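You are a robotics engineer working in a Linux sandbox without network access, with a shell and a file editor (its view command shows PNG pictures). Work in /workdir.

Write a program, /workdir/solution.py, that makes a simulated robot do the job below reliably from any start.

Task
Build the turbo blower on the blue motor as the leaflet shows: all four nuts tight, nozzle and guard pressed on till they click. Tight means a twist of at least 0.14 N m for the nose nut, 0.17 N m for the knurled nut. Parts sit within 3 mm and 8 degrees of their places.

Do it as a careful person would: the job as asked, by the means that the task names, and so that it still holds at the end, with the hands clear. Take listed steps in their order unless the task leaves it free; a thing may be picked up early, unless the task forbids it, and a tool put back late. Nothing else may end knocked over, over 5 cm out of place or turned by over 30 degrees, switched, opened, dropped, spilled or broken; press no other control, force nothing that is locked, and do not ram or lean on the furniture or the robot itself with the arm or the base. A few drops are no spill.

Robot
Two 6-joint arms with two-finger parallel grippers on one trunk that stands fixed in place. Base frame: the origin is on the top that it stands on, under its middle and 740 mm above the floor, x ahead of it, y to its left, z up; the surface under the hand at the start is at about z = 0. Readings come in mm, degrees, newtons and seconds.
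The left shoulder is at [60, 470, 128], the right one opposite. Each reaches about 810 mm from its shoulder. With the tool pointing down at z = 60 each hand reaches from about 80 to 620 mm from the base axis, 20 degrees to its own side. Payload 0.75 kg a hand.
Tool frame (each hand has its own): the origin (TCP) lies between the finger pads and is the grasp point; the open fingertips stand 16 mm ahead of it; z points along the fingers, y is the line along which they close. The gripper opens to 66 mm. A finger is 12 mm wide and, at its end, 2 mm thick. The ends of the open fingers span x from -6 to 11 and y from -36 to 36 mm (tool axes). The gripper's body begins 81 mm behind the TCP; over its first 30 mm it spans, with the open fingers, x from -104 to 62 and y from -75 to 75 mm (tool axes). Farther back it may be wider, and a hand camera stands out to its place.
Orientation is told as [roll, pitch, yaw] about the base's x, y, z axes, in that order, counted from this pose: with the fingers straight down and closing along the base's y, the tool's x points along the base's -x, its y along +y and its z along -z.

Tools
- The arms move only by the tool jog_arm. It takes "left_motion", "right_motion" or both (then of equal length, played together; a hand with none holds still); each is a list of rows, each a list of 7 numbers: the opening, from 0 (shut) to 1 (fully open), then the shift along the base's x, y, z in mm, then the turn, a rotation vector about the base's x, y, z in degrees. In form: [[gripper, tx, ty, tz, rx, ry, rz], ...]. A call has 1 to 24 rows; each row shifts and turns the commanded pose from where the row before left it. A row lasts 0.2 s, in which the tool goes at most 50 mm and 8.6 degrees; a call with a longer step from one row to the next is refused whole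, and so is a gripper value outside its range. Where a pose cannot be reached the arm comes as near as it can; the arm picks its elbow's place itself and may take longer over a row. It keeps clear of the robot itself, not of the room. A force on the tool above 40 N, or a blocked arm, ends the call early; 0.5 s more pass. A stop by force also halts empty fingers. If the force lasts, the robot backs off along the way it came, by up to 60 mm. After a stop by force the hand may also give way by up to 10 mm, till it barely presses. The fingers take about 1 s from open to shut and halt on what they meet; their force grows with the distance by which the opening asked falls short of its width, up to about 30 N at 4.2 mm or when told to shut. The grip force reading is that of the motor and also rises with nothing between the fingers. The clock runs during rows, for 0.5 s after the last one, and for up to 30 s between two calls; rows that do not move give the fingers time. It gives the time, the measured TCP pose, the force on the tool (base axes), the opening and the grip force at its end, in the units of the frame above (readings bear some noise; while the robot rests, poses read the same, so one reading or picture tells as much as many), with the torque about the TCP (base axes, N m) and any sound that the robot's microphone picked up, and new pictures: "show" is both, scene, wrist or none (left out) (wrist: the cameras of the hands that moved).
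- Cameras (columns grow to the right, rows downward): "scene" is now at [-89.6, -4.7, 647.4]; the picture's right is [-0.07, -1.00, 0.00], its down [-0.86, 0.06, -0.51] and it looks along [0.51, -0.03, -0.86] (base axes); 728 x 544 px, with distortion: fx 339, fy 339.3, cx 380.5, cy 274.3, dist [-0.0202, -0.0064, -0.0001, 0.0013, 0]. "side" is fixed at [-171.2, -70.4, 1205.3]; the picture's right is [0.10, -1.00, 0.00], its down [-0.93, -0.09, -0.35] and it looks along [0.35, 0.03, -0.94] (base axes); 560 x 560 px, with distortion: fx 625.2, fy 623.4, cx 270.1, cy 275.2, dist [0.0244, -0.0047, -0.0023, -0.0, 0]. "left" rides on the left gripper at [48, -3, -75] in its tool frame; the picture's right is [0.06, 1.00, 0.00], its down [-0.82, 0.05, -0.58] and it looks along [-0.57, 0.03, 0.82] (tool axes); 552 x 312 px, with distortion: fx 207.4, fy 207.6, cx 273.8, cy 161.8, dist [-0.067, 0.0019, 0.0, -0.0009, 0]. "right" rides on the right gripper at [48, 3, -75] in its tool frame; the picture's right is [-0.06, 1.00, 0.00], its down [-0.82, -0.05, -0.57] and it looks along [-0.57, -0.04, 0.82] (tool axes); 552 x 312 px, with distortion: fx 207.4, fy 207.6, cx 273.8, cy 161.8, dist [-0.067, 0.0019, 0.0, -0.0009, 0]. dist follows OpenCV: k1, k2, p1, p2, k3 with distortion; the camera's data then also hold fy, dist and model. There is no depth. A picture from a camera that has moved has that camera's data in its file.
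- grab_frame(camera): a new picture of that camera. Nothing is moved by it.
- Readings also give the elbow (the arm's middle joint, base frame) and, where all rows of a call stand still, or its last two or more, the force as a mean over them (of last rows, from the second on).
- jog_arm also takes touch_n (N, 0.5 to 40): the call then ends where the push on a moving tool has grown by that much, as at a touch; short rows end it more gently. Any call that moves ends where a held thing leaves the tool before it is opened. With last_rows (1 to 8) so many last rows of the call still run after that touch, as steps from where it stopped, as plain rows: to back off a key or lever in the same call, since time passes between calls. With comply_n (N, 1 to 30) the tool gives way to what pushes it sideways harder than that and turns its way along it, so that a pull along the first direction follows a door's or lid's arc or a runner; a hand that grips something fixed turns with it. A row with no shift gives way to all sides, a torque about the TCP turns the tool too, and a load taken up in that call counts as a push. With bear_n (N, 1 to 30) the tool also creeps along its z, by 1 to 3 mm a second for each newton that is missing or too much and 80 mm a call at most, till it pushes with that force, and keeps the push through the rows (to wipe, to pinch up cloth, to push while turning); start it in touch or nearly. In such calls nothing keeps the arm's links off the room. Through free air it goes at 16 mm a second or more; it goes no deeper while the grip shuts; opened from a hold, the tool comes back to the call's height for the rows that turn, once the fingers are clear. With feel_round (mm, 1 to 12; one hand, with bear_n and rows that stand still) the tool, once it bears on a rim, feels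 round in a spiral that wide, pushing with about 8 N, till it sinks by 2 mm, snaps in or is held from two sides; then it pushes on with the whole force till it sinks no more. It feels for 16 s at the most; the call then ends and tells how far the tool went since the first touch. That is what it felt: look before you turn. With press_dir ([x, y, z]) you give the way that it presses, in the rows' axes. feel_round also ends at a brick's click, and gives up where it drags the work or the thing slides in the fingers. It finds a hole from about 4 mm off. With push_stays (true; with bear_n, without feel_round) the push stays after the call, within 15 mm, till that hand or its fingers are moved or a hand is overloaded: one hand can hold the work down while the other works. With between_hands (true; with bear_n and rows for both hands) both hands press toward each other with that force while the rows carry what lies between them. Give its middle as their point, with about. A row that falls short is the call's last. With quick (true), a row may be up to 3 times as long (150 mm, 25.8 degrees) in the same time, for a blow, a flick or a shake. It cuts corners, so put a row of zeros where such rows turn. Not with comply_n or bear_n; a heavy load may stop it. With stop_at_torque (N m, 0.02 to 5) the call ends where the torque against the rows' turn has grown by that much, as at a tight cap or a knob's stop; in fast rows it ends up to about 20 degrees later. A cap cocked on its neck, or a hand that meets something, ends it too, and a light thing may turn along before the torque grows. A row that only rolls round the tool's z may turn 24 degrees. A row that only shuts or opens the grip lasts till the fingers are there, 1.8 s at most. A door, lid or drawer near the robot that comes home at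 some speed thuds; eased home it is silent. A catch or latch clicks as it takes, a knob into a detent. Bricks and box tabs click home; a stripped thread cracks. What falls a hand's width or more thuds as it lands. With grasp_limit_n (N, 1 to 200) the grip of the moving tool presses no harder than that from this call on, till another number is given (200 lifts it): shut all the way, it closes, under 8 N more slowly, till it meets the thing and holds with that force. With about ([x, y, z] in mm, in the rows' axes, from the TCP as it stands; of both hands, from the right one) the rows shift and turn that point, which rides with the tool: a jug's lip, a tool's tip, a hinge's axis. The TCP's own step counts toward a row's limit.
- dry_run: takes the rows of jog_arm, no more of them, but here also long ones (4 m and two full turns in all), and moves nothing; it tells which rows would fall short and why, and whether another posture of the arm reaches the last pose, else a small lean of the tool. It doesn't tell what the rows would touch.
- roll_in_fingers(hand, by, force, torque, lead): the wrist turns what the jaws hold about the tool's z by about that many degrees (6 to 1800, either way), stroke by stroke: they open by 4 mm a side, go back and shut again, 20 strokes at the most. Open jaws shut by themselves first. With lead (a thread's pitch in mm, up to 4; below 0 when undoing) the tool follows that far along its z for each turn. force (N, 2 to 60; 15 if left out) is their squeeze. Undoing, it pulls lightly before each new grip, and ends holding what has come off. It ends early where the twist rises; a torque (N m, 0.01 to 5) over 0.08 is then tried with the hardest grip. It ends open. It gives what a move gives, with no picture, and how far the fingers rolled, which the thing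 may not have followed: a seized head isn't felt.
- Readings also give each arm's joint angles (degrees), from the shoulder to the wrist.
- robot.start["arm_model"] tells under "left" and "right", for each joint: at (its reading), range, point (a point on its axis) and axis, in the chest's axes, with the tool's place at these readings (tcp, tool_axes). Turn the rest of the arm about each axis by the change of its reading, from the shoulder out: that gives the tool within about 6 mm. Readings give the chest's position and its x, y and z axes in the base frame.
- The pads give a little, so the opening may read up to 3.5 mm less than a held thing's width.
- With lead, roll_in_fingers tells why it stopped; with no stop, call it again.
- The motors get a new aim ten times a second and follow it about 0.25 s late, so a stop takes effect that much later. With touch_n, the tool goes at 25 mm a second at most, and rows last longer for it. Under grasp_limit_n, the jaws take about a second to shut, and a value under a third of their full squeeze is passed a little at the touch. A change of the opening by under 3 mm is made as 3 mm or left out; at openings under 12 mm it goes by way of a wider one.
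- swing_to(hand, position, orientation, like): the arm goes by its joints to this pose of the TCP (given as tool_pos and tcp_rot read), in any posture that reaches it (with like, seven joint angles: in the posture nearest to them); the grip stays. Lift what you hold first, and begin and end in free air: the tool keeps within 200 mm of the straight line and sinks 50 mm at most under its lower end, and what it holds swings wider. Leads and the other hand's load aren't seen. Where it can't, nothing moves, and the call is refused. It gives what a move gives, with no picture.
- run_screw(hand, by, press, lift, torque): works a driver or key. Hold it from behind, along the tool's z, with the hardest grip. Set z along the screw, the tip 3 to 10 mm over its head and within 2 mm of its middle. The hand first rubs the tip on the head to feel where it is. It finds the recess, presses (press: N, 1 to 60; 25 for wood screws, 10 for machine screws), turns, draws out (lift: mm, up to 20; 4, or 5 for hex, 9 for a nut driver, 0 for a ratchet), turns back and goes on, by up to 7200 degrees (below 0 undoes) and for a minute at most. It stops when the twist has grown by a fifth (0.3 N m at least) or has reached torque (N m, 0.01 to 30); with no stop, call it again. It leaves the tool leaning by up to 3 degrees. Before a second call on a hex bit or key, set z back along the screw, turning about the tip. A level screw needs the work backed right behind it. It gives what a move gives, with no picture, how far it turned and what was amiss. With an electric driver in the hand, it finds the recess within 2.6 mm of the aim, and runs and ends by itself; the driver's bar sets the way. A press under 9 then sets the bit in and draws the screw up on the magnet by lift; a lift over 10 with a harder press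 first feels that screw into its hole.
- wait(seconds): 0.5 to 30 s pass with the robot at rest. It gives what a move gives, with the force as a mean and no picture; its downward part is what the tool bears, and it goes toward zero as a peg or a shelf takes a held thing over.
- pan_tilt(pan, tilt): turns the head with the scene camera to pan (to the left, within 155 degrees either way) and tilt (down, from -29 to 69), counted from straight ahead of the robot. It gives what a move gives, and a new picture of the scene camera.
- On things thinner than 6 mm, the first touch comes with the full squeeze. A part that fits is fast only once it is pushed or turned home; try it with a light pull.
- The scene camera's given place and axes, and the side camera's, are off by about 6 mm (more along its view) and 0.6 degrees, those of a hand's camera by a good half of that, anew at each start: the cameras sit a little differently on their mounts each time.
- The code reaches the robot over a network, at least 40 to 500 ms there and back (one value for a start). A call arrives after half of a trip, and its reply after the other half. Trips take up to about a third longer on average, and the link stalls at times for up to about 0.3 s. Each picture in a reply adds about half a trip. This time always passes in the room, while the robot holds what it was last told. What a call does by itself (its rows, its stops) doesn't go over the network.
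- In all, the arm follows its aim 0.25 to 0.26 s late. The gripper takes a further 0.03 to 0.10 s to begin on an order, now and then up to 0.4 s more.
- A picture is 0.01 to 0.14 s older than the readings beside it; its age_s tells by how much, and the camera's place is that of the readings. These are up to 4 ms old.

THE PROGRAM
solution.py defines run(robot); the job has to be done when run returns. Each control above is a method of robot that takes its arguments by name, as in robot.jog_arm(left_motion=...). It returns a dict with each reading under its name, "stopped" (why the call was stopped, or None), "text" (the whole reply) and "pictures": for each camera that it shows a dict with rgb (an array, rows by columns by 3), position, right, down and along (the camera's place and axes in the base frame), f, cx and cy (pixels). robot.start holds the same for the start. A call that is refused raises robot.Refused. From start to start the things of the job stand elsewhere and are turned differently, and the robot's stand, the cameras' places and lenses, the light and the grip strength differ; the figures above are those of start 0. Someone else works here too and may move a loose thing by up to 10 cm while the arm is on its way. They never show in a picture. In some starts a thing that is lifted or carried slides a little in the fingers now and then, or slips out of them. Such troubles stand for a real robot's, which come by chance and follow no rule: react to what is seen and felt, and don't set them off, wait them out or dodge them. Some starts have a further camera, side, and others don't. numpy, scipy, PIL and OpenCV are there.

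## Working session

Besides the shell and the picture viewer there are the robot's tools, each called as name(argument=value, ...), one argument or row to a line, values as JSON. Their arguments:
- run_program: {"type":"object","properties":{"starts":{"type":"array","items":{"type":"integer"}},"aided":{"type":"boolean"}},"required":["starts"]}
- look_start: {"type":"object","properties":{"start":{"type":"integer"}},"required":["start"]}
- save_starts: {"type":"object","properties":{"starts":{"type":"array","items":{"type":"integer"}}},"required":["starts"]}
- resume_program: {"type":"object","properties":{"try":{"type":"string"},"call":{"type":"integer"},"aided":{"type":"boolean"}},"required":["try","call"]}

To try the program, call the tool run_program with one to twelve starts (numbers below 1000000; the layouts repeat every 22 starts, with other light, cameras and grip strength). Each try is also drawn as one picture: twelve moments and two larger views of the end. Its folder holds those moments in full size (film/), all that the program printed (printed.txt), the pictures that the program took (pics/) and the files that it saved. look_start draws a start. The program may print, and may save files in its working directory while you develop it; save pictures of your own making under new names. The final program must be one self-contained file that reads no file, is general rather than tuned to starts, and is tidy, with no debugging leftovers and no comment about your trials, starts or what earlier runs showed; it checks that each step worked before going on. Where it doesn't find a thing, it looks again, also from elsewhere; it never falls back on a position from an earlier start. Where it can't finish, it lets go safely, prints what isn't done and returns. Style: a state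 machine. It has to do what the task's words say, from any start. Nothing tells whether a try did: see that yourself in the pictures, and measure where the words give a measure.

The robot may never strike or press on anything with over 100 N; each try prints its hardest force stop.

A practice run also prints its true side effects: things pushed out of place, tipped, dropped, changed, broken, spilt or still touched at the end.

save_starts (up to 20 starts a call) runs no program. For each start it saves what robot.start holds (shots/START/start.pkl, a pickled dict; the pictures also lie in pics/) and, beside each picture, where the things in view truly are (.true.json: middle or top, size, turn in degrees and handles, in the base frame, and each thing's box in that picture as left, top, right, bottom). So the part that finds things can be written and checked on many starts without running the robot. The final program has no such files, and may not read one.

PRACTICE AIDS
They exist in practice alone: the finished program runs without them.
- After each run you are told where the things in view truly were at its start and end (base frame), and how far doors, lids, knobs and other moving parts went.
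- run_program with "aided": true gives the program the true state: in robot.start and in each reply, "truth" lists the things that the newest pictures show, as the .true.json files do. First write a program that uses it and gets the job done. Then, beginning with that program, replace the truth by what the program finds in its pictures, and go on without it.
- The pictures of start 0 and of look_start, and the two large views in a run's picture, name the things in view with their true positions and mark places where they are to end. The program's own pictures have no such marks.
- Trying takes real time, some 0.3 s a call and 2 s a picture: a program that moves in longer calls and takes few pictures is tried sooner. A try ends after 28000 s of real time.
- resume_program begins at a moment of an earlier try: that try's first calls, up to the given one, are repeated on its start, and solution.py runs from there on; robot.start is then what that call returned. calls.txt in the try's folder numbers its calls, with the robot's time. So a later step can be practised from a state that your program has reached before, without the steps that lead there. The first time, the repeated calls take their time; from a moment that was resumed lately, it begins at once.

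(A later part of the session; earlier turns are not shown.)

```bash
cd /workdir && cat src/h_plan.py
```

```text
# ---------------------------------------------------------------- the leaflet's steps, and how to hold each part

def tipped(back, height, tilt, yaw=0.0, aside=0.0):
    """A vane's pose in its slot's frame: its thin end drawn back from the slot's, at this height and tipped down."""
    return shift(back - 15, aside, height) @ pose(rz(yaw) @ ry(-tilt)) @ shift(15)


class Step:
    """One part to fit. seats: its poses on the motor, of which any free one will do. It first meets the motor `entry` mm
    above its seat, and left to itself it `stays` so far above it. A nut is then turned till it has the twist `needed`;
    for a part that is pressed home, `pressing` is the fingers' opening and the height on the part where they end."""

    def __init__(self, kind, seats, entry, stays=0.0, needed=0.0, pressing=None, clicks=False):
        self.kind, self.seats, self.entry, self.stays = kind, seats, entry, stays
        self.needed, self.pressing, self.clicks = needed, pressing, clicks
        self.lead_in = tipped(11, entry + 5, 8) if kind is VANE else shift(z=entry + 5)


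def on_shaft(kind, height, **options):
    return Step(kind, [shift(z=height)], SHAFT_TOP - height, **options)


NUT_SEAT, NOZZLE_SEAT, GUARD_SEAT = CASING_SEAT + np.array([LUG_TOP, INLET_TOP - 10.3, INLET_TOP + 19])
STEPS = ([on_shaft(BEARING, -34.5, stays=7, pressing=(17.5, 22)), on_shaft(COLLAR, -12.5)]
         + [Step(VANE, [slot @ shift(z=-SLOT_DEPTH) for slot in SLOTS], SLOT_DEPTH, pressing=(1, VANE.height))] * 7
         + [on_shaft(IMPELLER, SHAFT_STEP), on_shaft(SLEEVE, 48), on_shaft(NOSE_NUT, 62.8, stays=6, needed=0.14),
            on_shaft(CASING, CASING_SEAT)]
         + [Step(KNURLED_NUT, [stud @ shift(z=NUT_SEAT) for stud in STUDS], STUD_TOP - NUT_SEAT, stays=7.5, needed=0.17)] * 3
         + [Step(NOZZLE, [shift(z=NOZZLE_SEAT)], 9, stays=1, pressing=(40, 27), clicks=True),
            Step(GUARD, [shift(z=GUARD_SEAT)], 7, stays=2, pressing=(5, 23.6), clicks=True)])
BACK_OFF = 55.0
TURNS = np.array([pose(rz(angle)) for angle in range(0, 360, 15)])


class Grips:
    """The ways to hold a kind of part, as the tool's poses in its frame. The tool comes from one of its sides,
    slanting about the line along which the fingers close, and in a tight place also rolled."""

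    def __init__(self, kind):
        nut = kind in (NOSE_NUT, KNURLED_NUT)
        sides = [a + b for a in range(0, 360, 90) for b in (-20, 0, 20)] if kind is VANE else range(0, 360, 15)
        steepest = 140 if len(kind.rests) > 1 else 50
        slants = sorted([*range(-steepest, steepest + 1, 10), -5, 5])
        rolls = (-24, -12, 0, 12, 24) if kind.width < 40 else (0,)
        self.side, self.slant, self.roll = np.reshape(np.meshgrid(sides, slants, rolls), (3, -1))
        askew = np.abs(wrap(4 * self.side) / 4) * (kind is VANE)
        self.lengthwise = (kind is VANE) & (np.abs(np.sin(np.radians(self.side))) > 0.7)
        self.widths = np.where(self.lengthwise, 30, kind.width + askew / 5)
        self.plain = (self.roll == 0) & (askew == 0)
        self.fitting = self.plain & ~self.lengthwise & (np.abs(self.slant) <= (10 if nut or kind in (NOZZLE, GUARD) else 40))
        self.risk = (self.roll / 12) ** 2 + askew / 10 * (1 + 3 * self.lengthwise) + self.lengthwise
        if kind is CASING:  # the studs' lugs must show beside the fingers
            self.risk += 3 * (np.abs(wrap(self.side[:, None] + 180 - STUD_ANGLES)).min(1) < 28)
        wide = kind.points[norm(kind.points[:, :2]) > self.widths.max() / 2 + 3]
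        shelf = SLOT_DEPTH + 3.5 if kind is VANE else wide[:, 2].max() + 3.5 if len(wide) else -9
        dip = 5 * np.abs(np.sin(np.radians(self.slant))) + kind.width / 2 * np.abs(np.sin(np.radians(self.roll)))
        self.tools = np.tile(np.eye(4), (len(self.side), 1, 1))
        self.tools[:, :3, :3] = about(2, self.side) @ about(1, self.slant) @ about(0, self.roll) @ DOWN
        self.tools[:, 0, 3] = 5 * (kind is VANE) * ~self.lengthwise  # by its thick end, which is the last to go into a slot
        self.tools[:, 2, 3] = np.maximum(kind.tips + 2, shelf + dip)
        self.risk[self.tools[:, 2, 3] > kind.height - 2] = np.inf
        self.tools = self.tools @ shift(0 if nut else -3, 0, -14)


GRIPS = {kind: Grips(kind) for kind in KINDS}


def opening_for(width):
    return min(width + 12, FULL_OPENING)


def tilt_of(tools):
    return np.degrees(np.arccos(np.clip(-tools[..., 2, 2], -1, 1)))


def remoteness(tools, other):
    """How far poses are from another, a degree counting as a millimetre."""
    cosine = ((tools[..., :3, :3] * other[:3, :3]).sum((-1, -2)) - 1) / 2
    return norm(tools[..., :3, 3] - other[:3, 3]) + np.degrees(np.arccos(np.clip(cosine, -1, 1)))


def tightness(gap):
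    return np.where(gap > 0.8, 4 * np.clip(1 - gap / 9, 0, 1) ** 2, np.inf)


def kept_above(tools, width, level):
    """The same poses, raised as far as needed to keep the fingertips' corners just over a level."""
    corners = block((-1.6, 8.5), (-width / 2 - 1, width / 2 + 1), (16,))
    tools = tools.copy()
    tools[..., 2, 3] += np.maximum(level + 0.2 - placed(tools, corners)[..., 2].min(-1), 0)
    return tools


def reach_costs(arm, solids, tools, opening, outside=None):
    """How awkward it is to work in each of these poses and to come straight from a pose outside; infinite if impossible."""
    outside = tools @ shift(z=-BACK_OFF) if outside is None else outside
    costs = np.where(tilt_of(tools) < 62, (tilt_of(tools) / 35) ** 2, np.inf)
    away = lambda share: (tools + share * (outside - tools))[np.isfinite(costs)]
    for share, weight in ((0, 1), (1, 0.5)):
        if np.isfinite(costs).any():
            costs[np.isfinite(costs)] += weight * arm.strain(away(share), opening)
    gap = np.min([gaps(solids, away(share), hand_balls(opening)) for share in (0, 0.15, 0.35, 0.6, 1)], 0)
    costs[np.isfinite(costs)] += tightness(gap)
    return costs


def stances(kind, frame):
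    """The poses that describe a part as it lies: a reversible one may count either end as its top."""
    return [stance for stance in (frame, frame @ kind.flip) if stance[2, 2] > -0.7] if kind.reversible else [frame]


def squared(kind, hold):
    """The pose in the fingers of a part that has turned till it lies flat against their pads."""
    across = hold[1, :3]
    flat = unit(across * (1, 1, 0)) if kind is not VANE else np.sign(across) * (np.abs(across) == np.abs(across).max())
    axis = hold[:3, :3] @ unit(np.cross(flat, across))
    return shift(*FINGERTIPS) @ pose(turn(axis * angle_between(flat, across))) @ shift(*-FINGERTIPS) @ hold


class Choice:
    """An arm, its tool's pose and the part's pose that goes with it."""

    def __init__(self, cost=np.inf, arm=None, tool=None, part=None, width=0.0, seat=None):
        self.cost, self.arm, self.tool, self.part, self.width, self.seat = cost, arm, tool, part, width, seat

    def __lt__(self, other):
        return self.cost < other.cost


def presser(arms, solids, spot, opening):
    """The arm and the tool's pose in which the fingers' ends best push straight down on a spot, and that point of them."""
    choices = []
    for arm, slant in itertools.product(arms, range(-12, 13, 3)):
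        tip = np.array([3.5 - np.clip(slant, -4, 4), 0, 16])
        tools = shift(*spot) @ TURNS @ pose(ry(slant) @ DOWN) @ shift(*-tip)
        cramped = np.clip(7 - gaps(solids, shift(z=3) @ tools, hand_balls(opening)), 0, 7) / 2
        costs = (arm.strain(tools) + arm.strain(shift(z=20) @ tools) / 4 + remoteness(tools, arm.tool) / 1000
                 + cramped + (slant / 8) ** 2 + norm(spot - SHOULDERS[arm.side]) / 80)
        choices.append((Choice(costs.min(), arm, tools[costs.argmin()]), tip))
    return min(choices, key=lambda entry: entry[0])


class Planner:
    """Chooses how to take a loose part, and where to put it: into a seat, or onto the bench to be taken anew."""

    def __init__(self, arms, room, step, seats, thing):
        self.arms, self.step, self.kind, self.thing = arms, step, step.kind, thing
        self.solids = room.solids(without=thing)
        self.seats = [(seat, room.motor @ seat) for seat in seats]
        self.grips = grips = GRIPS[self.kind]
        self.fitting = {arm: np.full(len(grips.tools), np.inf) for arm in arms}
        for arm, fitting in self.fitting.items():
            fitting[grips.fitting] = np.min([self.seat_costs(arm, frame, grips.tools[grips.fitting])
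                                             for _, frame in self.seats], 0)
            for slant in set(grips.slant) if self.kind.round else ():
                fitting[grips.fitting & (grips.slant == slant)] = fitting[grips.slant == slant].min()
        self.detour = min(fitting.min() for fitting in self.fitting.values()) + 2 + 2 * thing.moves

    def seat_costs(self, arm, parts, tools):
        """parts: poses of the seated part; tools: poses of the tool in the part's frame."""
        lift = max(0, 9 - self.kind.tips - self.step.seats[0][2, 3])
        return 2 * reach_costs(arm, self.solids, shift(z=lift) @ parts @ tools, self.kind.width + 3,
                               shift(z=7) @ parts @ self.step.lead_in @ tools)

    def grip(self, frame, level, plain):
        grips, choices = self.grips, [Choice()]
        standing = (tilt_of(grips.tools) / 35) ** 2 + tightness(gaps([], grips.tools, hand_balls(30)))
        standing = np.where(tilt_of(grips.tools) < 62, standing, 9).clip(0, 9)
        for arm, stance, width in itertools.product(self.arms, stances(self.kind, frame), set(grips.widths)):
            tools = stance @ grips.tools
            even = np.abs(tools[:, 2, 1]) < np.sin(np.radians(np.abs(grips.roll) + 9))
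            these = np.flatnonzero((grips.widths == width) & even & (grips.plain if plain else ~grips.plain))
            tools = kept_above(tools[these], width, level)
            costs = (reach_costs(arm, self.solids, tools, opening_for(width))
                     + (grips.risk + np.minimum(self.fitting[arm], self.detour + standing))[these])
            if self.kind is VANE and stance[2, 2] < 0.7:
                costs += (tilt_of(tools) / 22) ** 2  # slanted fingertips get little of its thin end
            tools, costs = tools[np.isfinite(costs)], costs[np.isfinite(costs)]
            if len(costs):
                costs += self.drawbacks(arm, tools, carry(stance, self.kind.middle))
                choices.append(Choice(costs.min(), arm, tools[costs.argmin()], stance, width))
        return min(choices)

    def drawbacks(self, arm, tools, middle):
        """For each grip: that the part is out of sight on the way in, that the hand is elsewhere, that it has failed."""
        outside = tools @ shift(z=-BACK_OFF)
        unseen = sight_gaps(self.solids, middle, (outside @ arm.mount)[:, :3, 3]) < min(self.kind.radius / 2, 6)
        elsewhere = np.minimum(remoteness(outside, arm.aimed) / 60, 0.7)
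        failed = sum(remoteness(tools, tool) < 25 for tool in self.thing.failed_grips)
        return 2.5 * unseen + elsewhere + 1.5 * failed

    def take(self):
        thing = self.thing
        choice = self.grip(thing.pose, thing.level, True)
        if choice.cost < self.detour + 1 or thing.flat:
            return choice
        return min(choice, self.grip(thing.pose, thing.level, False))

    def shove(self):
        """The shut fingers' pose behind the part, and the part's pose at a better place to which they can push it."""
        thing, points = self.thing, np.concatenate(self.thing.hulls)
        moves = (spokes(range(0, 360, 15)) * np.reshape((30, 55), (2, 1, 1))).reshape(-1, 3)
        room = distances(self.solids, points + np.linspace(0, 1, 6)[:, None, None, None] * moves[:, None]).min((2, 3))
        moves = moves[room[1:].min(0) > np.minimum(room[0] - 1, 2)]
        room = distances(self.solids, thing.middle + moves[:, None] + np.outer((0, 35, 70), UP)).min((1, 2))
        moves, room = (values[np.argsort(-room)[:20]] for values in (moves, np.minimum(room, 60)))
        costs = [min(self.grip(shift(*move) @ thing.pose, thing.level, True).cost, self.detour + 16) for move in moves] - room / 12
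        choices = [Choice()]
        for i in np.argsort(costs):
            if costs[i] < min(choices).cost:
                choices += [self.pusher(arm, moves[i], costs[i]) for arm in self.arms]
        return min(choices)

    def pusher(self, arm, move, cost):
        """The best way for one arm to push the part so far with the very ends of its fingers."""
        thing, balls, way = self.thing, hand_balls(0), unit(move)
        own = np.array([solid(hull) for hull in thing.hulls])
        tools = leaning(np.random.default_rng(thing.moves), 700, (-180, -63, -45), (180, 63, 45))
        tools = kept_above(shift(*thing.middle[:2], thing.level - 20) @ tools @ shift(*-FINGERTIPS), 2, thing.level + 1.5)
        tools = tools[arm.strain(tools, 0) < 4]
        if not len(tools):
            return Choice()
        backs = np.arange(0, self.kind.radius + 25, 2.0)
        clear = [(distances(own, placed(tools, balls) - back * way).min(-1) - balls[:, 3]).min(-1) > 5 for back in backs]
        backs = backs[np.argmax(clear, 0)]
        tools[:, :3, 3] -= backs[:, None] * way
        costs = (cost + (backs - backs.min()) / 3 + 3 * (thing.flat and thing.pose[:3, 0] @ way > 0.5)
                 + reach_costs(arm, np.concatenate([self.solids, own]), tools, 0)
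                 + reach_costs(arm, self.solids, shift(*move + 5 * way) @ tools, 0)
                 + tightness(gaps(self.solids, shift(*move / 2) @ tools, balls)))
        return Choice(costs.min(), arm, tools[costs.argmin()], shift(*move) @ thing.pose)

    def into_seat(self, arm, hold):
        choices = [Choice()]
        slant = tilt_of(inv(hold))
        lengthwise = self.kind is VANE and abs(hold[1, 0]) > 0.5
        if slant < (14 if self.step.needed or self.step.clicks else 46) and not lengthwise:
            for seat, frame in self.seats:
                parts = frame @ (TURNS if self.kind.round else TURNS[:1])
                costs = self.seat_costs(arm, parts, inv(hold))
                choices.append(Choice(costs.min(), arm, parts[costs.argmin()] @ inv(hold), parts[costs.argmin()], seat=seat))
        return min(choices)

    def free_spots(self, arm):
        """Places on the bench with room for the part and the fingers, well apart, the most handy first."""
        spots = grid_of(450, 15) + (300, 0, 0)
        spots = spots[(spots[:, 0] > 60) & (spots[:, 0] < 460)]
        room = distances(self.solids, spots[:, None] + np.outer((5, 40, 75), UP)).min((1, 2)) - self.kind.radius
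        spots, room = spots[room > 12], room[room > 12]
        far = {other: norm(spots[:, :2] - SHOULDERS[other.side][:2]) for other in self.arms}
        stretch = {other: np.clip((d - 430) / 110, 0, None) ** 2 + np.clip((280 - d) / 60, 0, None) ** 2
                   for other, d in far.items()}
        worry = (stretch[arm] + np.min([stretch[other] + min(self.fitting[other].min(), 20) for other in self.arms], 0)
                 + 4 * np.clip(1 - room / 80, 0, 1) ** 2 + norm(spots - arm.tool[:3, 3]) / 600)
        chosen = []
        for spot in spots[np.argsort(worry)]:
            if all(norm(spot - other) > 45 for other in chosen):
                chosen.append(spot)
                yield spot

    def onto_bench(self, arm, hold, width):
        choices = [Choice()]
        for number, spot in enumerate(self.free_spots(arm)):
            for rest in self.kind.rests[:2]:
                parts = shift(*spot) @ TURNS @ self.kind.resting(rest)
                if self.kind.round and rest is not UPRIGHT:
                    parts = parts @ pose(rz(bearing_of(-hold[1, :2]) + 90))
                    parts = np.concatenate([parts, parts @ pose(rz(180))])
                elif rest is not UPRIGHT:
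                    parts = np.concatenate([parts, parts @ self.kind.flip])
                tools = parts @ inv(hold)
                costs = reach_costs(arm, self.solids, tools, opening_for(width))
                for i in np.argsort(costs)[:1 if self.kind.round and rest is UPRIGHT else 6]:
                    if np.isfinite(costs[i]):
                        choices.append(Choice(costs[i] + self.grip(parts[i], 0, True).cost, arm, tools[i], parts[i]))
                if np.isfinite(min(choices).cost):
                    break
            if number >= (2 if np.isfinite(min(choices).cost) else 12):
                break
        return min(choices)

    def anyhow(self, arm, hold, width):
        """With the hand straight down, let a part that sits badly in it come to rest on the bench as it may."""
        for spot in self.free_spots(arm):
            tools = kept_above(shift(*spot) @ TURNS @ self.kind.resting(DOWN @ hold[:3, :3]) @ inv(hold), width, 1)
            costs = reach_costs(arm, self.solids, tools, opening_for(width))
            if np.isfinite(costs).any():
                return Choice(costs.min(), arm, tools[costs.argmin()], tools[costs.argmin()] @ hold)
        raise Blocked("there is no place for the %s" % self.kind.name)

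    def put(self, arm, hold, width, seating):
        choice = self.into_seat(arm, hold) if seating else Choice()
        if choice.cost > self.detour + 0.5:
            aside = self.onto_bench(arm, hold, width)
            aside.cost += 2 + 2 * self.thing.moves
            choice = min(choice, aside)
        return choice if choice.arm else self.anyhow(arm, hold, width)
```

```bash
cd /workdir && cat src/m_build.py
```

```text
# ---------------------------------------------------------------- the job

State = enum.Enum("State", "SURVEY CALIBRATE NEXT SEARCH APPROACH SHOVE GRASP CARRY SET_DOWN SLOT INSERT TIGHTEN PRESS "
                           "RELEASE CHECK UNSEAT RECOVER GIVE_UP FINISH DONE")
PARKED = {side: pose(DOWN, (290, shoulder[1], 290)) for side, shoulder in SHOULDERS.items()}
HEAD_POSES = ((0, 59), (15, 54), (-15, 54), (0, 66))
VANE_IN = ([(11, 2.5, 8)], [(-2, 0.5, 8)])  # stretches of a vane's way, as arguments of tipped
VANE_HOME = ([(-2, 0, 7, 4), (-2, 0, 7, -4), (-2, 0, 7)], [(-1, -2, 0)], [(-1, -2, 0, 3), (-1, -2, 0, -3), (0, -2, 0)])
STROKE_END, THREAD_TURNS = 160.0, 6
PADS = np.array([1.0, 0, 14])  # the middle of a nut in the tool's frame
MOST_SETBACKS, MOST_TURNS = 8, 90  # for one step: mishaps, and turns of the state machine


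class Builder:
    """The state machine; each state is the method of its name and returns the next state."""

    def __init__(self, robot):
        self.robot = robot
        self.arms = [Arm(robot, side) for side in SHOULDERS]
        self.room = Room()
        self.head_error = np.zeros(3)
        self.state = State.SURVEY
        self.steps, self.filled, self.refuted = list(STEPS), [], []
        self.arm = self.thing = self.choice = self.hold = None
        self.width = self.gripped = self.rise = 0.0
        self.setbacks = self.turns = self.misses = 0
        self.trouble = self.lost_at = None
        self.calibrated = self.secured = self.dropped = False

    def run(self):
        while self.state is not State.DONE:
            self.state = self.advance()

    def advance(self):
        self.turns += 1
        if self.turns == MOST_TURNS and self.steps:
            self.trouble = "it does not get on"
            return State.GIVE_UP
        try:
            return getattr(self, self.state.name.lower())()
        except (Halted, Blocked, self.robot.Refused) as trouble:
            self.setbacks += 1
            self.trouble = str(trouble)
            if self.state is State.FINISH:
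                return State.FINISH if self.setbacks < MOST_SETBACKS + 4 else State.DONE
            if self.state is State.GIVE_UP:
                return State.FINISH
            return State.RECOVER if self.setbacks < MOST_SETBACKS and self.room.leaflet is not None else State.GIVE_UP

    # ------------------------------------------------------------ what the states share

    @property
    def step(self):
        return self.steps[0]

    def planner(self, thing):
        seats = [seat for seat in self.step.seats if not any(seat is taken for taken in self.filled)]
        return Planner(self.arms, self.room, self.step, seats, thing)

    def go(self, arm, tool, opening=None, margin=22.0, look=False):
        """Bring a hand to a pose through free air, the other one out of its way first."""
        for other in self.arms:
            if other is not arm and tool is not PARKED[arm.side]:
                self.park(other)
        if not arm.aim_known:
            arm.fix_aim()
        load = self.thing if self.hold is not None and arm is self.arm else None
        opening = arm.opening if opening is None else opening
        width = arm.width if load else min(arm.width, opening)
        solids, balls = self.room.solids(without=load), hand_balls(width)
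        if load:
            balls = np.concatenate([balls, load_balls(load.kind, self.hold)])
        path = route(arm, solids, arm.solve(tool), balls, width, margin, 18 if load and load.kind is CASING else 40)
        path = np.concatenate([[arm.goal - arm.trim] * (3 if opening < arm.opening - 9 else 1), path, path[-1:]])
        room = np.minimum(gaps(solids, arm.tool_at(path), hand_balls(opening)), body_gap(arm.side, path, opening))
        cramped = np.logical_or.accumulate(room[::-1] < min(10, room[-1] - 1))[::-1]  # the fingers open after the last tight spot
        arm.trim = np.zeros(6)
        return arm.follow(path, openings=np.where(cramped, min(opening, arm.opening), opening), look=look)

    def park(self, arm):
        if remoteness(arm.tool, PARKED[arm.side]) > 60:
            self.go(arm, PARKED[arm.side], FULL_OPENING)

    def head_view(self):
        view = View(self.robot.grab_frame(camera="scene")["pictures"]["scene"])
        view.pose = shift(*self.head_error) @ view.pose
        view.covered = view.cover([hull for arm in self.arms for hull in arm.hulls])
        return view

    def scan(self, view):
        """Take stock of the bench, and of the motor's plate too while a part is missing."""
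        take_stock(self.room, view)
        missing = sum(step.kind is self.step.kind for step in self.steps) > len(self.candidates())
        if self.lost_at is not None and missing:
            take_stock(self.room, view, PLATE_HEIGHT)

    def candidates(self):
        """The loose things that are the next part, or else those that may turn out to be it."""
        kind = self.step.kind
        things = [thing for thing in self.room.loose if all(norm(thing.middle - spot) > 15 for spot in self.refuted)]
        return ([thing for thing in things if thing.kind is kind] or
                [thing for thing in things if thing.kind.paint is kind.paint is Paint.BRASS and thing.clarity < 1.2])

    def height(self):
        """How far the held part is above its seat."""
        return (self.arm.tool @ self.hold)[2, 3] - self.choice.part[2, 3]

    def check_hold(self, view):
        """See how the part sits in the fingers now; return how far it has moved there."""
        if self.arm.width < 0.5 * self.gripped:
            raise Halted("the %s has left the fingers" % self.thing.kind.name)
        before = self.hold
        if view:
            self.hold = inv(view.tool) @ in_hand(view, self.thing.kind, before).pose
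        return remoteness(self.hold, before)

    # ------------------------------------------------------------ getting to know the bench

    def survey(self):
        """With the hands out of the picture, find the motor, the leaflet and the rack."""
        for arm in self.arms:
            arm.fix_aim()
            arm.follow(spaced(arm, [arm.joints, arm.solve(PARKED[arm.side])], 40)[1:], rest=2)
        for pan, tilt in HEAD_POSES:
            view = View(self.robot.pan_tilt(pan=pan, tilt=tilt)["pictures"]["scene"])
            plate = find_plate(view, shift(310, 0, PLATE_HEIGHT), 170)
            self.room.motor = shift(*view.on_level(view.pixels(plate.pose[:3, 3]), PLATE_HEIGHT)[0])
            if plate.share > 0.7 and furnish(self.room, view):
                take_stock(self.room, view)
                return State.CALIBRATE
        self.room.leaflet = None
        raise Blocked("the motor, the rack or the leaflet is not in sight")

    def calibrate(self):
        """Look at the plate from many postures, which tells each arm's errors and shows what lies round the motor."""
        calibration, pictures = Calibration(self.arms, self.room), []
        for arm in self.arms:
            arm.offsets, arm.mount, views = np.zeros(6), arm.nominal_mount, []
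            for tool in calibration.viewpoints(arm, 11):
                views.append(self.go(arm, tool, margin=40, look=True))
                pictures.append((arm, arm.reply))
                calibration.add_plate(arm, views[-1])
            calibration.add_fingers(arm, views)
            if calibration.count(arm) < 6:
                raise Blocked("the %s camera does not make out the motor" % arm.side)
        self.park(self.arms[-1])
        view = self.head_view()
        self.head_error = (self.room.motor - find_plate(view, self.room.motor, 24, (-10, 0, 10)).pose)[:3, 3]
        view.pose = shift(*self.head_error) @ view.pose
        furnish(self.room, view)
        self.room.loose = []
        for view in [view] + [arm.view(reply) for arm, reply in pictures]:
            take_stock(self.room, view)
        self.calibrated = True
        return State.NEXT

    def next(self):
        if not self.steps:
            return State.FINISH
        self.scan(self.head_view())
        things = self.candidates()
        if not things:
            return State.SEARCH
        things = [thing for thing in things if thing.level] or things  # what lies on the plate is in the way
        self.thing = min(things, key=lambda thing: self.planner(thing).take().cost + 2 * (thing.clarity < 0.25))
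        return State.APPROACH

    def search(self):
        """Look for the next part from the head, then with the hands' cameras, first where the head cannot see."""
        for arm in self.arms:
            self.park(arm)
        view = self.head_view()
        self.scan(view)
        places = grid_of(600, 20) + (0, 0, 10)
        if self.lost_at is not None:
            places = np.concatenate([places, carry(self.room.motor, grid_of(PLATE_RADIUS, 14) + (0, 0, 10))])
        places = places[(places[:, 0] > -60) & (distances(self.room.solids(), places).min(1) > 4)]
        worths = np.where(sight_gaps(self.room.solids(), places, view.pose[:3, 3]) < 8, 30.0, 1.0)
        if self.lost_at is not None:
            worths *= 1 + 30 * np.exp(-(norm((places - self.lost_at)[:, :2]) / 130) ** 2)
        for _ in range(14):
            if self.candidates():
                return State.NEXT
            spot = lookout(self.arms, self.room, places, worths, (150, 250))
            view = self.go(spot.arm, spot.tool, FULL_OPENING, look=True)
            self.scan(view)
            clear = sight_gaps(self.room.solids(), places, view.pose[:3, 3]) > 5
            worths[clear & view.shows(view.pixels(places)) & (np.abs(view.scale(places) - 2.6) < 2)] *= 0.03
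        self.refuted = []
        self.room.loose = [thing for thing in self.room.loose if thing.kind.paint not in GREYS]  # one may be mistaken for it
        self.setbacks += 2
        raise Blocked("the %s is not to be found" % self.step.kind.name)

    # ------------------------------------------------------------ taking a part

    def inspect(self, view, least=0.42):
        """Tell from a close picture what the chosen thing is and just how it lies."""
        thing = self.thing
        paint = take_stock(self.room, view, thing.level)
        if not view.shows(view.pixels(thing.middle)):
            return False
        kind, fit = examine(view, paint, thing, view.covered if thing.level else view.cover(self.room.screens()))
        if fit.share < (0.3 if kind is GUARD else least) or fit.seen < 0.45:  # nothing else is yellow
            return False
        thing.kind, thing.pose, thing.clarity = kind, fit.pose, max(view.scale(thing.middle), 1.2)
        self.room.loose = [other for other in self.room.loose if other is not thing and not clash(thing, other)] + [thing]
        return True

    def approach(self):
        """Bring a hand before the part and look at it; plan anew if it lies otherwise than was thought."""
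        thing = self.thing
        choice = self.planner(thing).take()
        seen = False
        if choice.arm:
            self.arm = choice.arm
            thing.failed_grips.append(choice.tool)  # till the hand has got there
            seen = self.inspect(self.go(choice.arm, choice.tool @ shift(z=-BACK_OFF), opening_for(choice.width), look=True), 0.6)
            thing.failed_grips.pop()
        if not seen and thing in self.room.loose:
            points = np.concatenate(thing.hulls)
            spot = lookout([choice.arm] if choice.arm else self.arms, self.room, points, np.ones(len(points)),
                           np.array([100, 150]) + 1.5 * thing.kind.radius, thing)
            seen = self.inspect(self.go(spot.arm, spot.tool, FULL_OPENING, look=True))
            if not seen and thing in self.room.loose:
                self.room.loose.remove(thing)
                self.refuted.append(thing.middle)
        if not seen or thing.kind is not self.step.kind:
            return State.NEXT
        self.choice = self.planner(thing).take()
        if not self.choice.arm or len(thing.failed_grips) > 2:
            return State.SHOVE
        if choice.arm is not self.choice.arm or remoteness(self.choice.tool, choice.tool) > 16:
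            return State.APPROACH
        outside = self.choice.tool @ shift(z=-BACK_OFF)
        if remoteness(outside, self.arm.aimed) > 16 or self.arm.opening != opening_for(self.choice.width):
            self.go(self.arm, outside, opening_for(self.choice.width))
        return State.GRASP

    def shove(self):
        """Push a part that cannot be gripped where it lies to a better place."""
        thing = self.thing
        thing.moves, thing.failed_grips = thing.moves + 1, []
        choice = self.planner(thing).shove()
        if not choice.arm:
            raise Blocked("the %s cannot be gripped where it lies" % thing.kind.name)
        arm, before = choice.arm, thing.middle
        self.arm, move = arm, carry(choice.part, thing.kind.middle) - before
        if self.inspect(self.go(arm, choice.tool @ shift(z=-BACK_OFF), 0, look=True)):
            if norm(thing.middle - before) > 10:
                return State.APPROACH
            choice.tool = shift(*thing.middle - before) @ choice.tool
        arm.slide(choice.tool, 6)
        arm.settle(choice.tool, FINGERTIPS, 2.5, 1.5, tries=3)
        arm.slide(shift(*move + 5 * unit(move)) @ choice.tool, 4)
        thing.pose, thing.clarity = shift(*move) @ thing.pose, 0.2
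        arm.slide(shift(*-4 * unit(move)) @ arm.aimed @ shift(z=-BACK_OFF), 8)
        return State.APPROACH

    def grasp(self):
        arm, choice, thing, kind = self.arm, self.choice, self.thing, self.thing.kind
        thing.failed_grips.append(choice.tool)
        near = shift(z=-(kind.height - kind.tips + 6))
        view = arm.slide(choice.tool @ near, look=True, rest=2)
        fit = sharpen(view, kind, choice.part, 2, view.covered if thing.level else view.cover(self.room.screens()))
        if fit.seen > 0.45 and fit.share < 0.25:
            raise Halted("the %s is no longer there" % kind.name)
        if fit.seen > 0.6 and fit.share > 0.5:
            middle = carry(choice.part, kind.middle)
            moved = shift(*(carry(fit.pose, kind.middle) - middle) * (1, 1, 0))
            turned = pose(rz(turn_vector(fit.pose @ inv(choice.part))[2]), middle) @ shift(*-middle)
            choice.tool, choice.part = moved @ choice.tool, moved @ turned @ choice.part
        arm.settle(choice.tool @ near, FINGERTIPS, 1.8, 4)
        if thing.flat:  # the fingertips have to touch the ground
            for depth in (4, 7, 10):
                arm.slide(shift(z=-depth) @ choice.tool, 4)
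                if (arm.tool - arm.aimed)[2, 3] > 2.5:
                    break
        else:
            arm.slide(choice.tool, 6)
            arm.settle(choice.tool, FINGERTIPS, 1.5, 2.0, tries=3)
        arm.grip(0, kind.squeeze)
        if not -6.5 < arm.width - choice.width < 3:
            raise Halted("the fingers have not closed on the %s" % kind.name)
        self.hold, self.width, self.gripped = inv(arm.tool) @ choice.part, choice.width, arm.width
< truncated lines 285-307 >
...  arm.slide(shift(z=4) @ choice.tool, 8)
        arm.settle(shift(z=4) @ choice.tool, foot, 2.0, 1.0)
        arm.slide(shift(z=-2) @ choice.tool, 2)
        arm.grip(opening_for(self.width))
        self.thing.pose = shift(*(carry(arm.tool, foot) - choice.part[:3, 3]) * (1, 1, 0)) @ choice.part
        self.thing.moves += 1
        self.hold = None
        arm.slide(arm.aimed @ shift(z=-BACK_OFF), 8)
        return State.APPROACH

    # ------------------------------------------------------------ fitting it

    def slot(self):
        """Dip a vane's thin end into its slot, slide it to the slot's end, and swing the thick end till it drops in."""
        arm, seat = self.arm, self.choice.part
        self.misses += 1
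        for _ in range(3):
            lead_in = seat @ self.step.lead_in @ inv(self.hold)
            arm.slide(lead_in, 5)
            arm.settle(lead_in, carry(self.hold, (-15, 0, 0)), 0.9, 2.5)
            self.guide(seat, VANE_IN)
            drift = carry(inv(self.choice.part) @ arm.tool @ self.hold, (-15, 0, 0))[1]
            self.guide(seat, VANE_HOME)
            if self.height() < 3.2:
                arm.grip(0, LOOSE)
                with contextlib.suppress(Halted):
                    self.guide(seat, [[(0, -5, 0)]])
                return self.leave()
            self.stand_vane()
            seat = seat @ shift(y=-np.clip(0.8 * drift, -2, 2))
        raise Halted("the vane does not go into its slot")

    def guide(self, seat, way):
        for stretch in way:
            self.arm.slide([seat @ tipped(*stop) @ inv(self.hold) for stop in stretch], 2.5)

    def stand_vane(self):
        """A vane that was pressed may have turned in the fingers; let it stand on the plate beside its slot and take it anew."""
        arm, seat = self.arm, self.choice.part
        self.guide(seat, [[(2, 13, 0), (2, 13, 0, 0, 8)]])
        standing = seat @ tipped(2, SLOT_DEPTH, 0, 0, 8) @ inv(self.hold)
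        arm.slide(standing, 2.5)
        arm.grip(self.width + 6)
        arm.settle(standing, FINGERTIPS, 2.5, 1.5, tries=3)
        arm.grip(0, FIRM)
        place = untwist(inv(seat) @ arm.tool @ self.hold) * (1, 1, 0, 0, 0, 1) + (0, 0, SLOT_DEPTH, 0, 0, 0)
        holds = [inv(arm.tool) @ seat @ twist(place) @ shift(back) for back in (0, -2, -4, 2)]
        view = arm.slide(seat @ tipped(2, 15, 0, 0, 8) @ inv(holds[0]), 3, look=True)
        self.hold = max(holds, key=lambda hold: in_hand(view, VANE, hold).share)
        self.check_hold(view)

    def insert(self):
        """Lower a part onto the shaft, a stud or the inlet as far as it goes by itself."""
        arm, step, choice = self.arm, self.step, self.choice
        lead_in = choice.part @ step.lead_in @ inv(self.hold)
        self.misses += 1
        arm.slide(lead_in, 5)
        arm.settle(lead_in, self.hold[:3, 3], 0.7, 3.5)
        self.lower(max(step.entry - 10, step.stays - 5), 2, max(step.entry - 4, (step.entry + step.stays) / 2))
        if choice.seat[2, 3] < 0:
            above_step = shift(z=SHAFT_STEP - choice.seat[2, 3] + 6) @ choice.tool
            arm.slide(above_step, 6)
            arm.settle(above_step, self.hold[:3, 3], 1.0, 5)
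        if step.entry - step.stays > 7:
            self.lower(step.stays - 4, 5, step.stays + 2.8)
        if not step.kind.round and abs(turn_vector(inv(choice.part) @ arm.tool @ self.hold)[2]) > 5:
            raise Halted("the %s is beside the studs" % step.kind.name)
        return self.leave()

    def lower(self, aim, pace, enough):
        """Lower the part toward a height over its seat; if it stays higher than enough, feel for the way in."""
        arm, in_sight = self.arm, self.choice.seat[2, 3] + aim > -RECESS_DEPTH
        self.check_hold(arm.slide(shift(z=aim) @ self.choice.tool, pace, look=in_sight))
        if self.height() > enough:
            self.check_hold(arm.send([arm.row()] * 3, look=in_sight, bear_n=4, feel_round=3, press_dir=[0, 0, -1]))
            if self.height() > enough:
                raise Halted("the %s does not go in" % self.thing.kind.name)
            self.choice.tool = shift(z=-self.height()) @ arm.tool

    def leave(self):
        """From here on the part counts as being on the motor."""
        step = self.step
        self.rise = np.clip(self.height(), 0, step.stays + 2 * bool(step.pressing))
        self.secured = not (step.needed or step.pressing)
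        self.thing.pose, self.hold = self.choice.part, None
        self.room.loose.remove(self.thing)
        self.room.built.append(self.thing)
        return State.TIGHTEN if step.needed else State.RELEASE

    def round_nut(self):
        """The pose, at the wrist's present turn, in which the fingers are on either side of the nut."""
        tool = pose(self.choice.tool[:3, :3])
        tool = tool @ pose(rz(bearing_of((inv(tool) @ self.arm.tool)[:, 0])))
        return shift(*carry(self.choice.part, (self.rise + self.step.kind.tips) * UP) - carry(tool, PADS)) @ tool

    def regrip(self, roll):
        """Let go of the nut, wind the wrist back to this angle and take the nut again."""
        arm, kind = self.arm, self.step.kind
        arm.grip(kind.width + 9)
        if arm.rolled > roll + 1:
            arm.settle(self.round_nut(), PADS, 3, 5, tries=2)
            arm.roll(roll - arm.rolled)
        arm.settle(self.round_nut(), PADS, 1.6, 2.2, tries=4)
        arm.relax()
        arm.grip(0, FIRM)
        if arm.width < 0.6 * kind.width:
            raise Halted("the %s is not on its thread" % kind.name)

    def wrench(self):
        """Turn on by short steps till the fingers slip on the nut and wander off; return the most twist that was felt."""
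        arm, twists = self.arm, []
        start = carry(arm.tool, PADS)
        while len(twists) < 4 and norm(carry(arm.tool, PADS) - start) < 2.5:
            arm.roll(12, 7)
            twists.append(arm.twist)
        return max(twists)

    def tighten(self):
        """Run a nut down by long strokes of the wrist, then wrench it with two grips, or more if they barely show it tight."""
        arm, step = self.arm, self.step
        seated, proof = False, 0.0
        for _ in range(24):
            self.regrip(STROKE_END - 60 if seated else -STROKE_END)
            before = arm.rolled
            if seated:
                felt = self.wrench()
                seated, proof = felt > 0.125, proof + np.clip((felt - step.needed - 0.02) / 0.09, 0, 1)
            else:
                try:
                    arm.roll(STROKE_END - before, 14, stop_at_torque=0.1)
                except Halted as stop:
                    seated = "torque" in str(stop)
            self.rise = max(self.rise - step.stays / THREAD_TURNS * (arm.rolled - before) / 360, 0)
            if proof > 1.7:
                self.secured, self.rise = True, 0.0
                return State.RELEASE
        raise Halted("the %s does not get tight" % step.kind.name)

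    def press(self):
        """Push a part home with the fingers' ends, harder and harder, till it clicks or is down."""
        step = self.step
        opening, height = step.pressing
        choice, tip = presser(self.arms, self.room.solids(self.thing), carry(self.choice.part, height * UP), opening)
        arm = self.arm = choice.arm
        self.go(arm, shift(z=max(step.entry + 12 - height, self.rise + 16)) @ choice.tool, opening, margin=12)
        touching, aside = False, np.zeros(2)
        for force in (8, 13, 18, 24, 30, 38, 46, 55):
            if not touching:
                arm.slide(shift(z=self.rise + 9) @ choice.tool, 6)
                arm.settle(shift(z=self.rise + 9) @ choice.tool, tip, 0.9, 4)
                arm.slide(shift(z=self.rise - 4) @ choice.tool, 3)
            *astray, self.rise = carry(arm.tool - choice.tool, tip)
            aside = np.clip(aside - np.multiply(astray, norm(astray) > 1), -6, 6)  # straightens a part that is cocked
            try:
                arm.push(shift(*aside, self.rise) @ choice.tool, tip, force)
                self.rise, touching = carry(arm.tool - choice.tool, tip)[2], True
            except Halted:
                arm.fix_aim()
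                touching = False
            self.secured = self.clicked() if step.clicks else force > 20 and (step.kind is VANE or self.rise < force / 30 - 0.2)
            if self.secured:
                self.rise = 0.0
                return State.RELEASE
        raise Halted("the %s does not go home" % step.kind.name)

    def clicked(self):
        return any(arm.snapped for arm in self.arms)

    def release(self):
        """Let go, and draw the hand up till it is clear of the part."""
        arm, step = self.arm, self.step
        if arm.opening == 0:
            arm.grip(min(self.width + 8, FULL_OPENING), FIRM)
        elif step.kind is NOZZLE:  # the fingers that pressed it are wedged in its mouth
            arm.relax()
            arm.grip(step.pressing[0] - 8)
        top = self.choice.part[2, 3] + max(step.kind.height + self.rise, step.entry) + 14
        arm.slide(shift(z=max(top - carry(arm.aimed, FINGERTIPS)[2], 10)) @ arm.aimed, 8, rest=0)
        self.secured |= step.clicks and self.clicked()
        return State.CHECK

    def views_of_seat(self, seat):
        """Pictures of the part on the motor, from where the hand is and from elsewhere; of a vane only from its side."""
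        kind = self.step.kind
        if kind is not VANE:
            yield self.arm.look()
        points = np.maximum(carry(seat, kind.points), (-np.inf, -np.inf, PLATE_HEIGHT + 4))
        for arm in sorted(self.arms, key=lambda arm: arm is not self.arm):
            with contextlib.suppress(Blocked):
                spot = lookout([arm], self.room, points, np.ones(len(points)), np.array([100, 150]) + kind.radius, self.thing,
                               seat[:3, 1] * (kind is VANE))
                yield self.go(arm, spot.tool, FULL_OPENING, look=True)

    def check(self):
        """See that the part sits where it belongs; then fasten it, or go on to the next."""
        step, thing = self.step, self.thing
        seat = shift(z=self.rise * (step.kind is not VANE)) @ self.choice.part
        least = 0.68 if self.dropped and step.kind.paint in GREYS else 0.4  # the empty seat may pass for a grey part
        views = []
        for view in self.views_of_seat(seat):
            fit = on_motor(view, step.kind, seat)
            if fit.share > least and fit.seen > 0.5:
                break
            views.append(view)
        else:
            self.room.built.remove(thing)
            self.lost_at, self.thing = thing.middle, None
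            for view in views:
                self.scan(view)
            raise Halted("the %s is not in its seat" % step.kind.name)
        if step.kind is VANE:
            pressed, tilt = self.secured, abs(turn_vector(inv(seat) @ fit.pose)[1])
            self.rise = max((carry(fit.pose, VANE.middle) - thing.middle)[2] + 1, 0)
            self.secured = self.rise < 3.5 and tilt < 4.5
            if not self.secured and (pressed or tilt > 11 or self.rise > 5.5):
                return State.UNSEAT
        if not self.secured and step.pressing:
            return State.PRESS
        if not self.secured:
            self.go(self.arm, shift(z=step.kind.height + 20) @ self.choice.tool, step.kind.width + 9)
            self.arm.slide(shift(z=self.rise + 3) @ self.choice.tool, 6)
            return State.TIGHTEN
        self.filled.append(self.choice.seat)
        self.steps.pop(0)
        self.setbacks = self.turns = 0
        self.refuted, self.thing = [], None
        if step.kind not in [later.kind for later in self.steps]:
            self.lost_at = None
        for arm in self.arms:
            arm.snapped = False
        return State.NEXT

    # ------------------------------------------------------------ mishaps, and the end

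    def unseat(self):
        """Take a vane that is wedged in its slot out again."""
        arm, choice = self.choice.arm, self.choice
        self.arm, tool = arm, shift(z=self.rise - 1) @ choice.tool
        self.go(arm, shift(z=28) @ tool, opening_for(self.width), margin=12)
        for height in (17, 0):
            arm.slide(shift(z=height) @ tool, 6)
            arm.settle(shift(z=height) @ tool, FINGERTIPS, 1.8, 2 + height / 8, tries=3)
        arm.grip(0, FIRM)
        self.room.built.remove(self.thing)
        self.room.loose.append(self.thing)
        self.hold = inv(choice.tool) @ choice.part
        self.stand_vane()
        return State.SLOT

    def recover(self):
        """Draw back from whatever went wrong, with the part if it is still in the fingers."""
        if not self.calibrated:
            return State.CALIBRATE
        arm = self.arm
        if arm is None or self.thing is None:
            return State.NEXT
        arm.fix_aim()
        if self.hold is not None:
            arm.grip(0, self.step.kind.squeeze)
            if arm.width < 0.5 * self.gripped:
                self.lost_at = (arm.tool @ self.hold)[:3, 3]
                if self.choice.seat is not None and norm((self.lost_at - self.choice.part[:3, 3])[:2]) < 15:
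                    self.leave()
                    self.dropped = True  # perhaps into its seat
                else:
                    self.room.loose.remove(self.thing)
                self.hold = None
        if self.thing in self.room.built:
            return State.RELEASE
        if self.hold is None and arm.opening == 0:
            arm.grip(opening_for(self.thing.kind.width))
        tips = carry(arm.tool, FINGERTIPS)
        if norm((tips - self.room.motor[:3, 3])[:2]) < (PLATE_RADIUS if tips[2] > PLATE_HEIGHT else RECESS_RADIUS):
            clear = self.room.motor[2, 3] + self.step.seats[0][2, 3] + self.step.entry + self.step.kind.height + 12
            arm.slide(shift(z=max(clear - tips[2], 5)) @ arm.aimed, 5)
        elif tips[2] < 60:
            retreats = arm.aimed @ shift(z=-40), shift(z=40) @ arm.aimed
            arm.slide(max(retreats, key=lambda tool: min(body_gap(arm.side, arm.solve(tool), arm.opening), 0)), 6)
        return State.NEXT if self.hold is None else State.CARRY

    def give_up(self):
        """Put down what is held, and say what is left to do."""
        left = collections.Counter(step.kind.name for step in self.steps)
        print("Not finished (%s). Not fitted: %s." % (self.trouble, ", ".join("%d %s" % (n, name) for name, n in left.items())))
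        self.turns = MOST_TURNS
        if self.thing is not None:
            self.recover()
        if self.hold is not None:
            self.choice = self.planner(self.thing).put(self.arm, self.hold, self.width, False)
            self.go(self.arm, shift(z=25) @ self.choice.tool)
            self.set_down()
        return State.FINISH

    def finish(self):
        if self.room.leaflet is not None:
            for arm in self.arms:
                self.park(arm)
        return State.DONE


def run(robot):
    Builder(robot).run()
```

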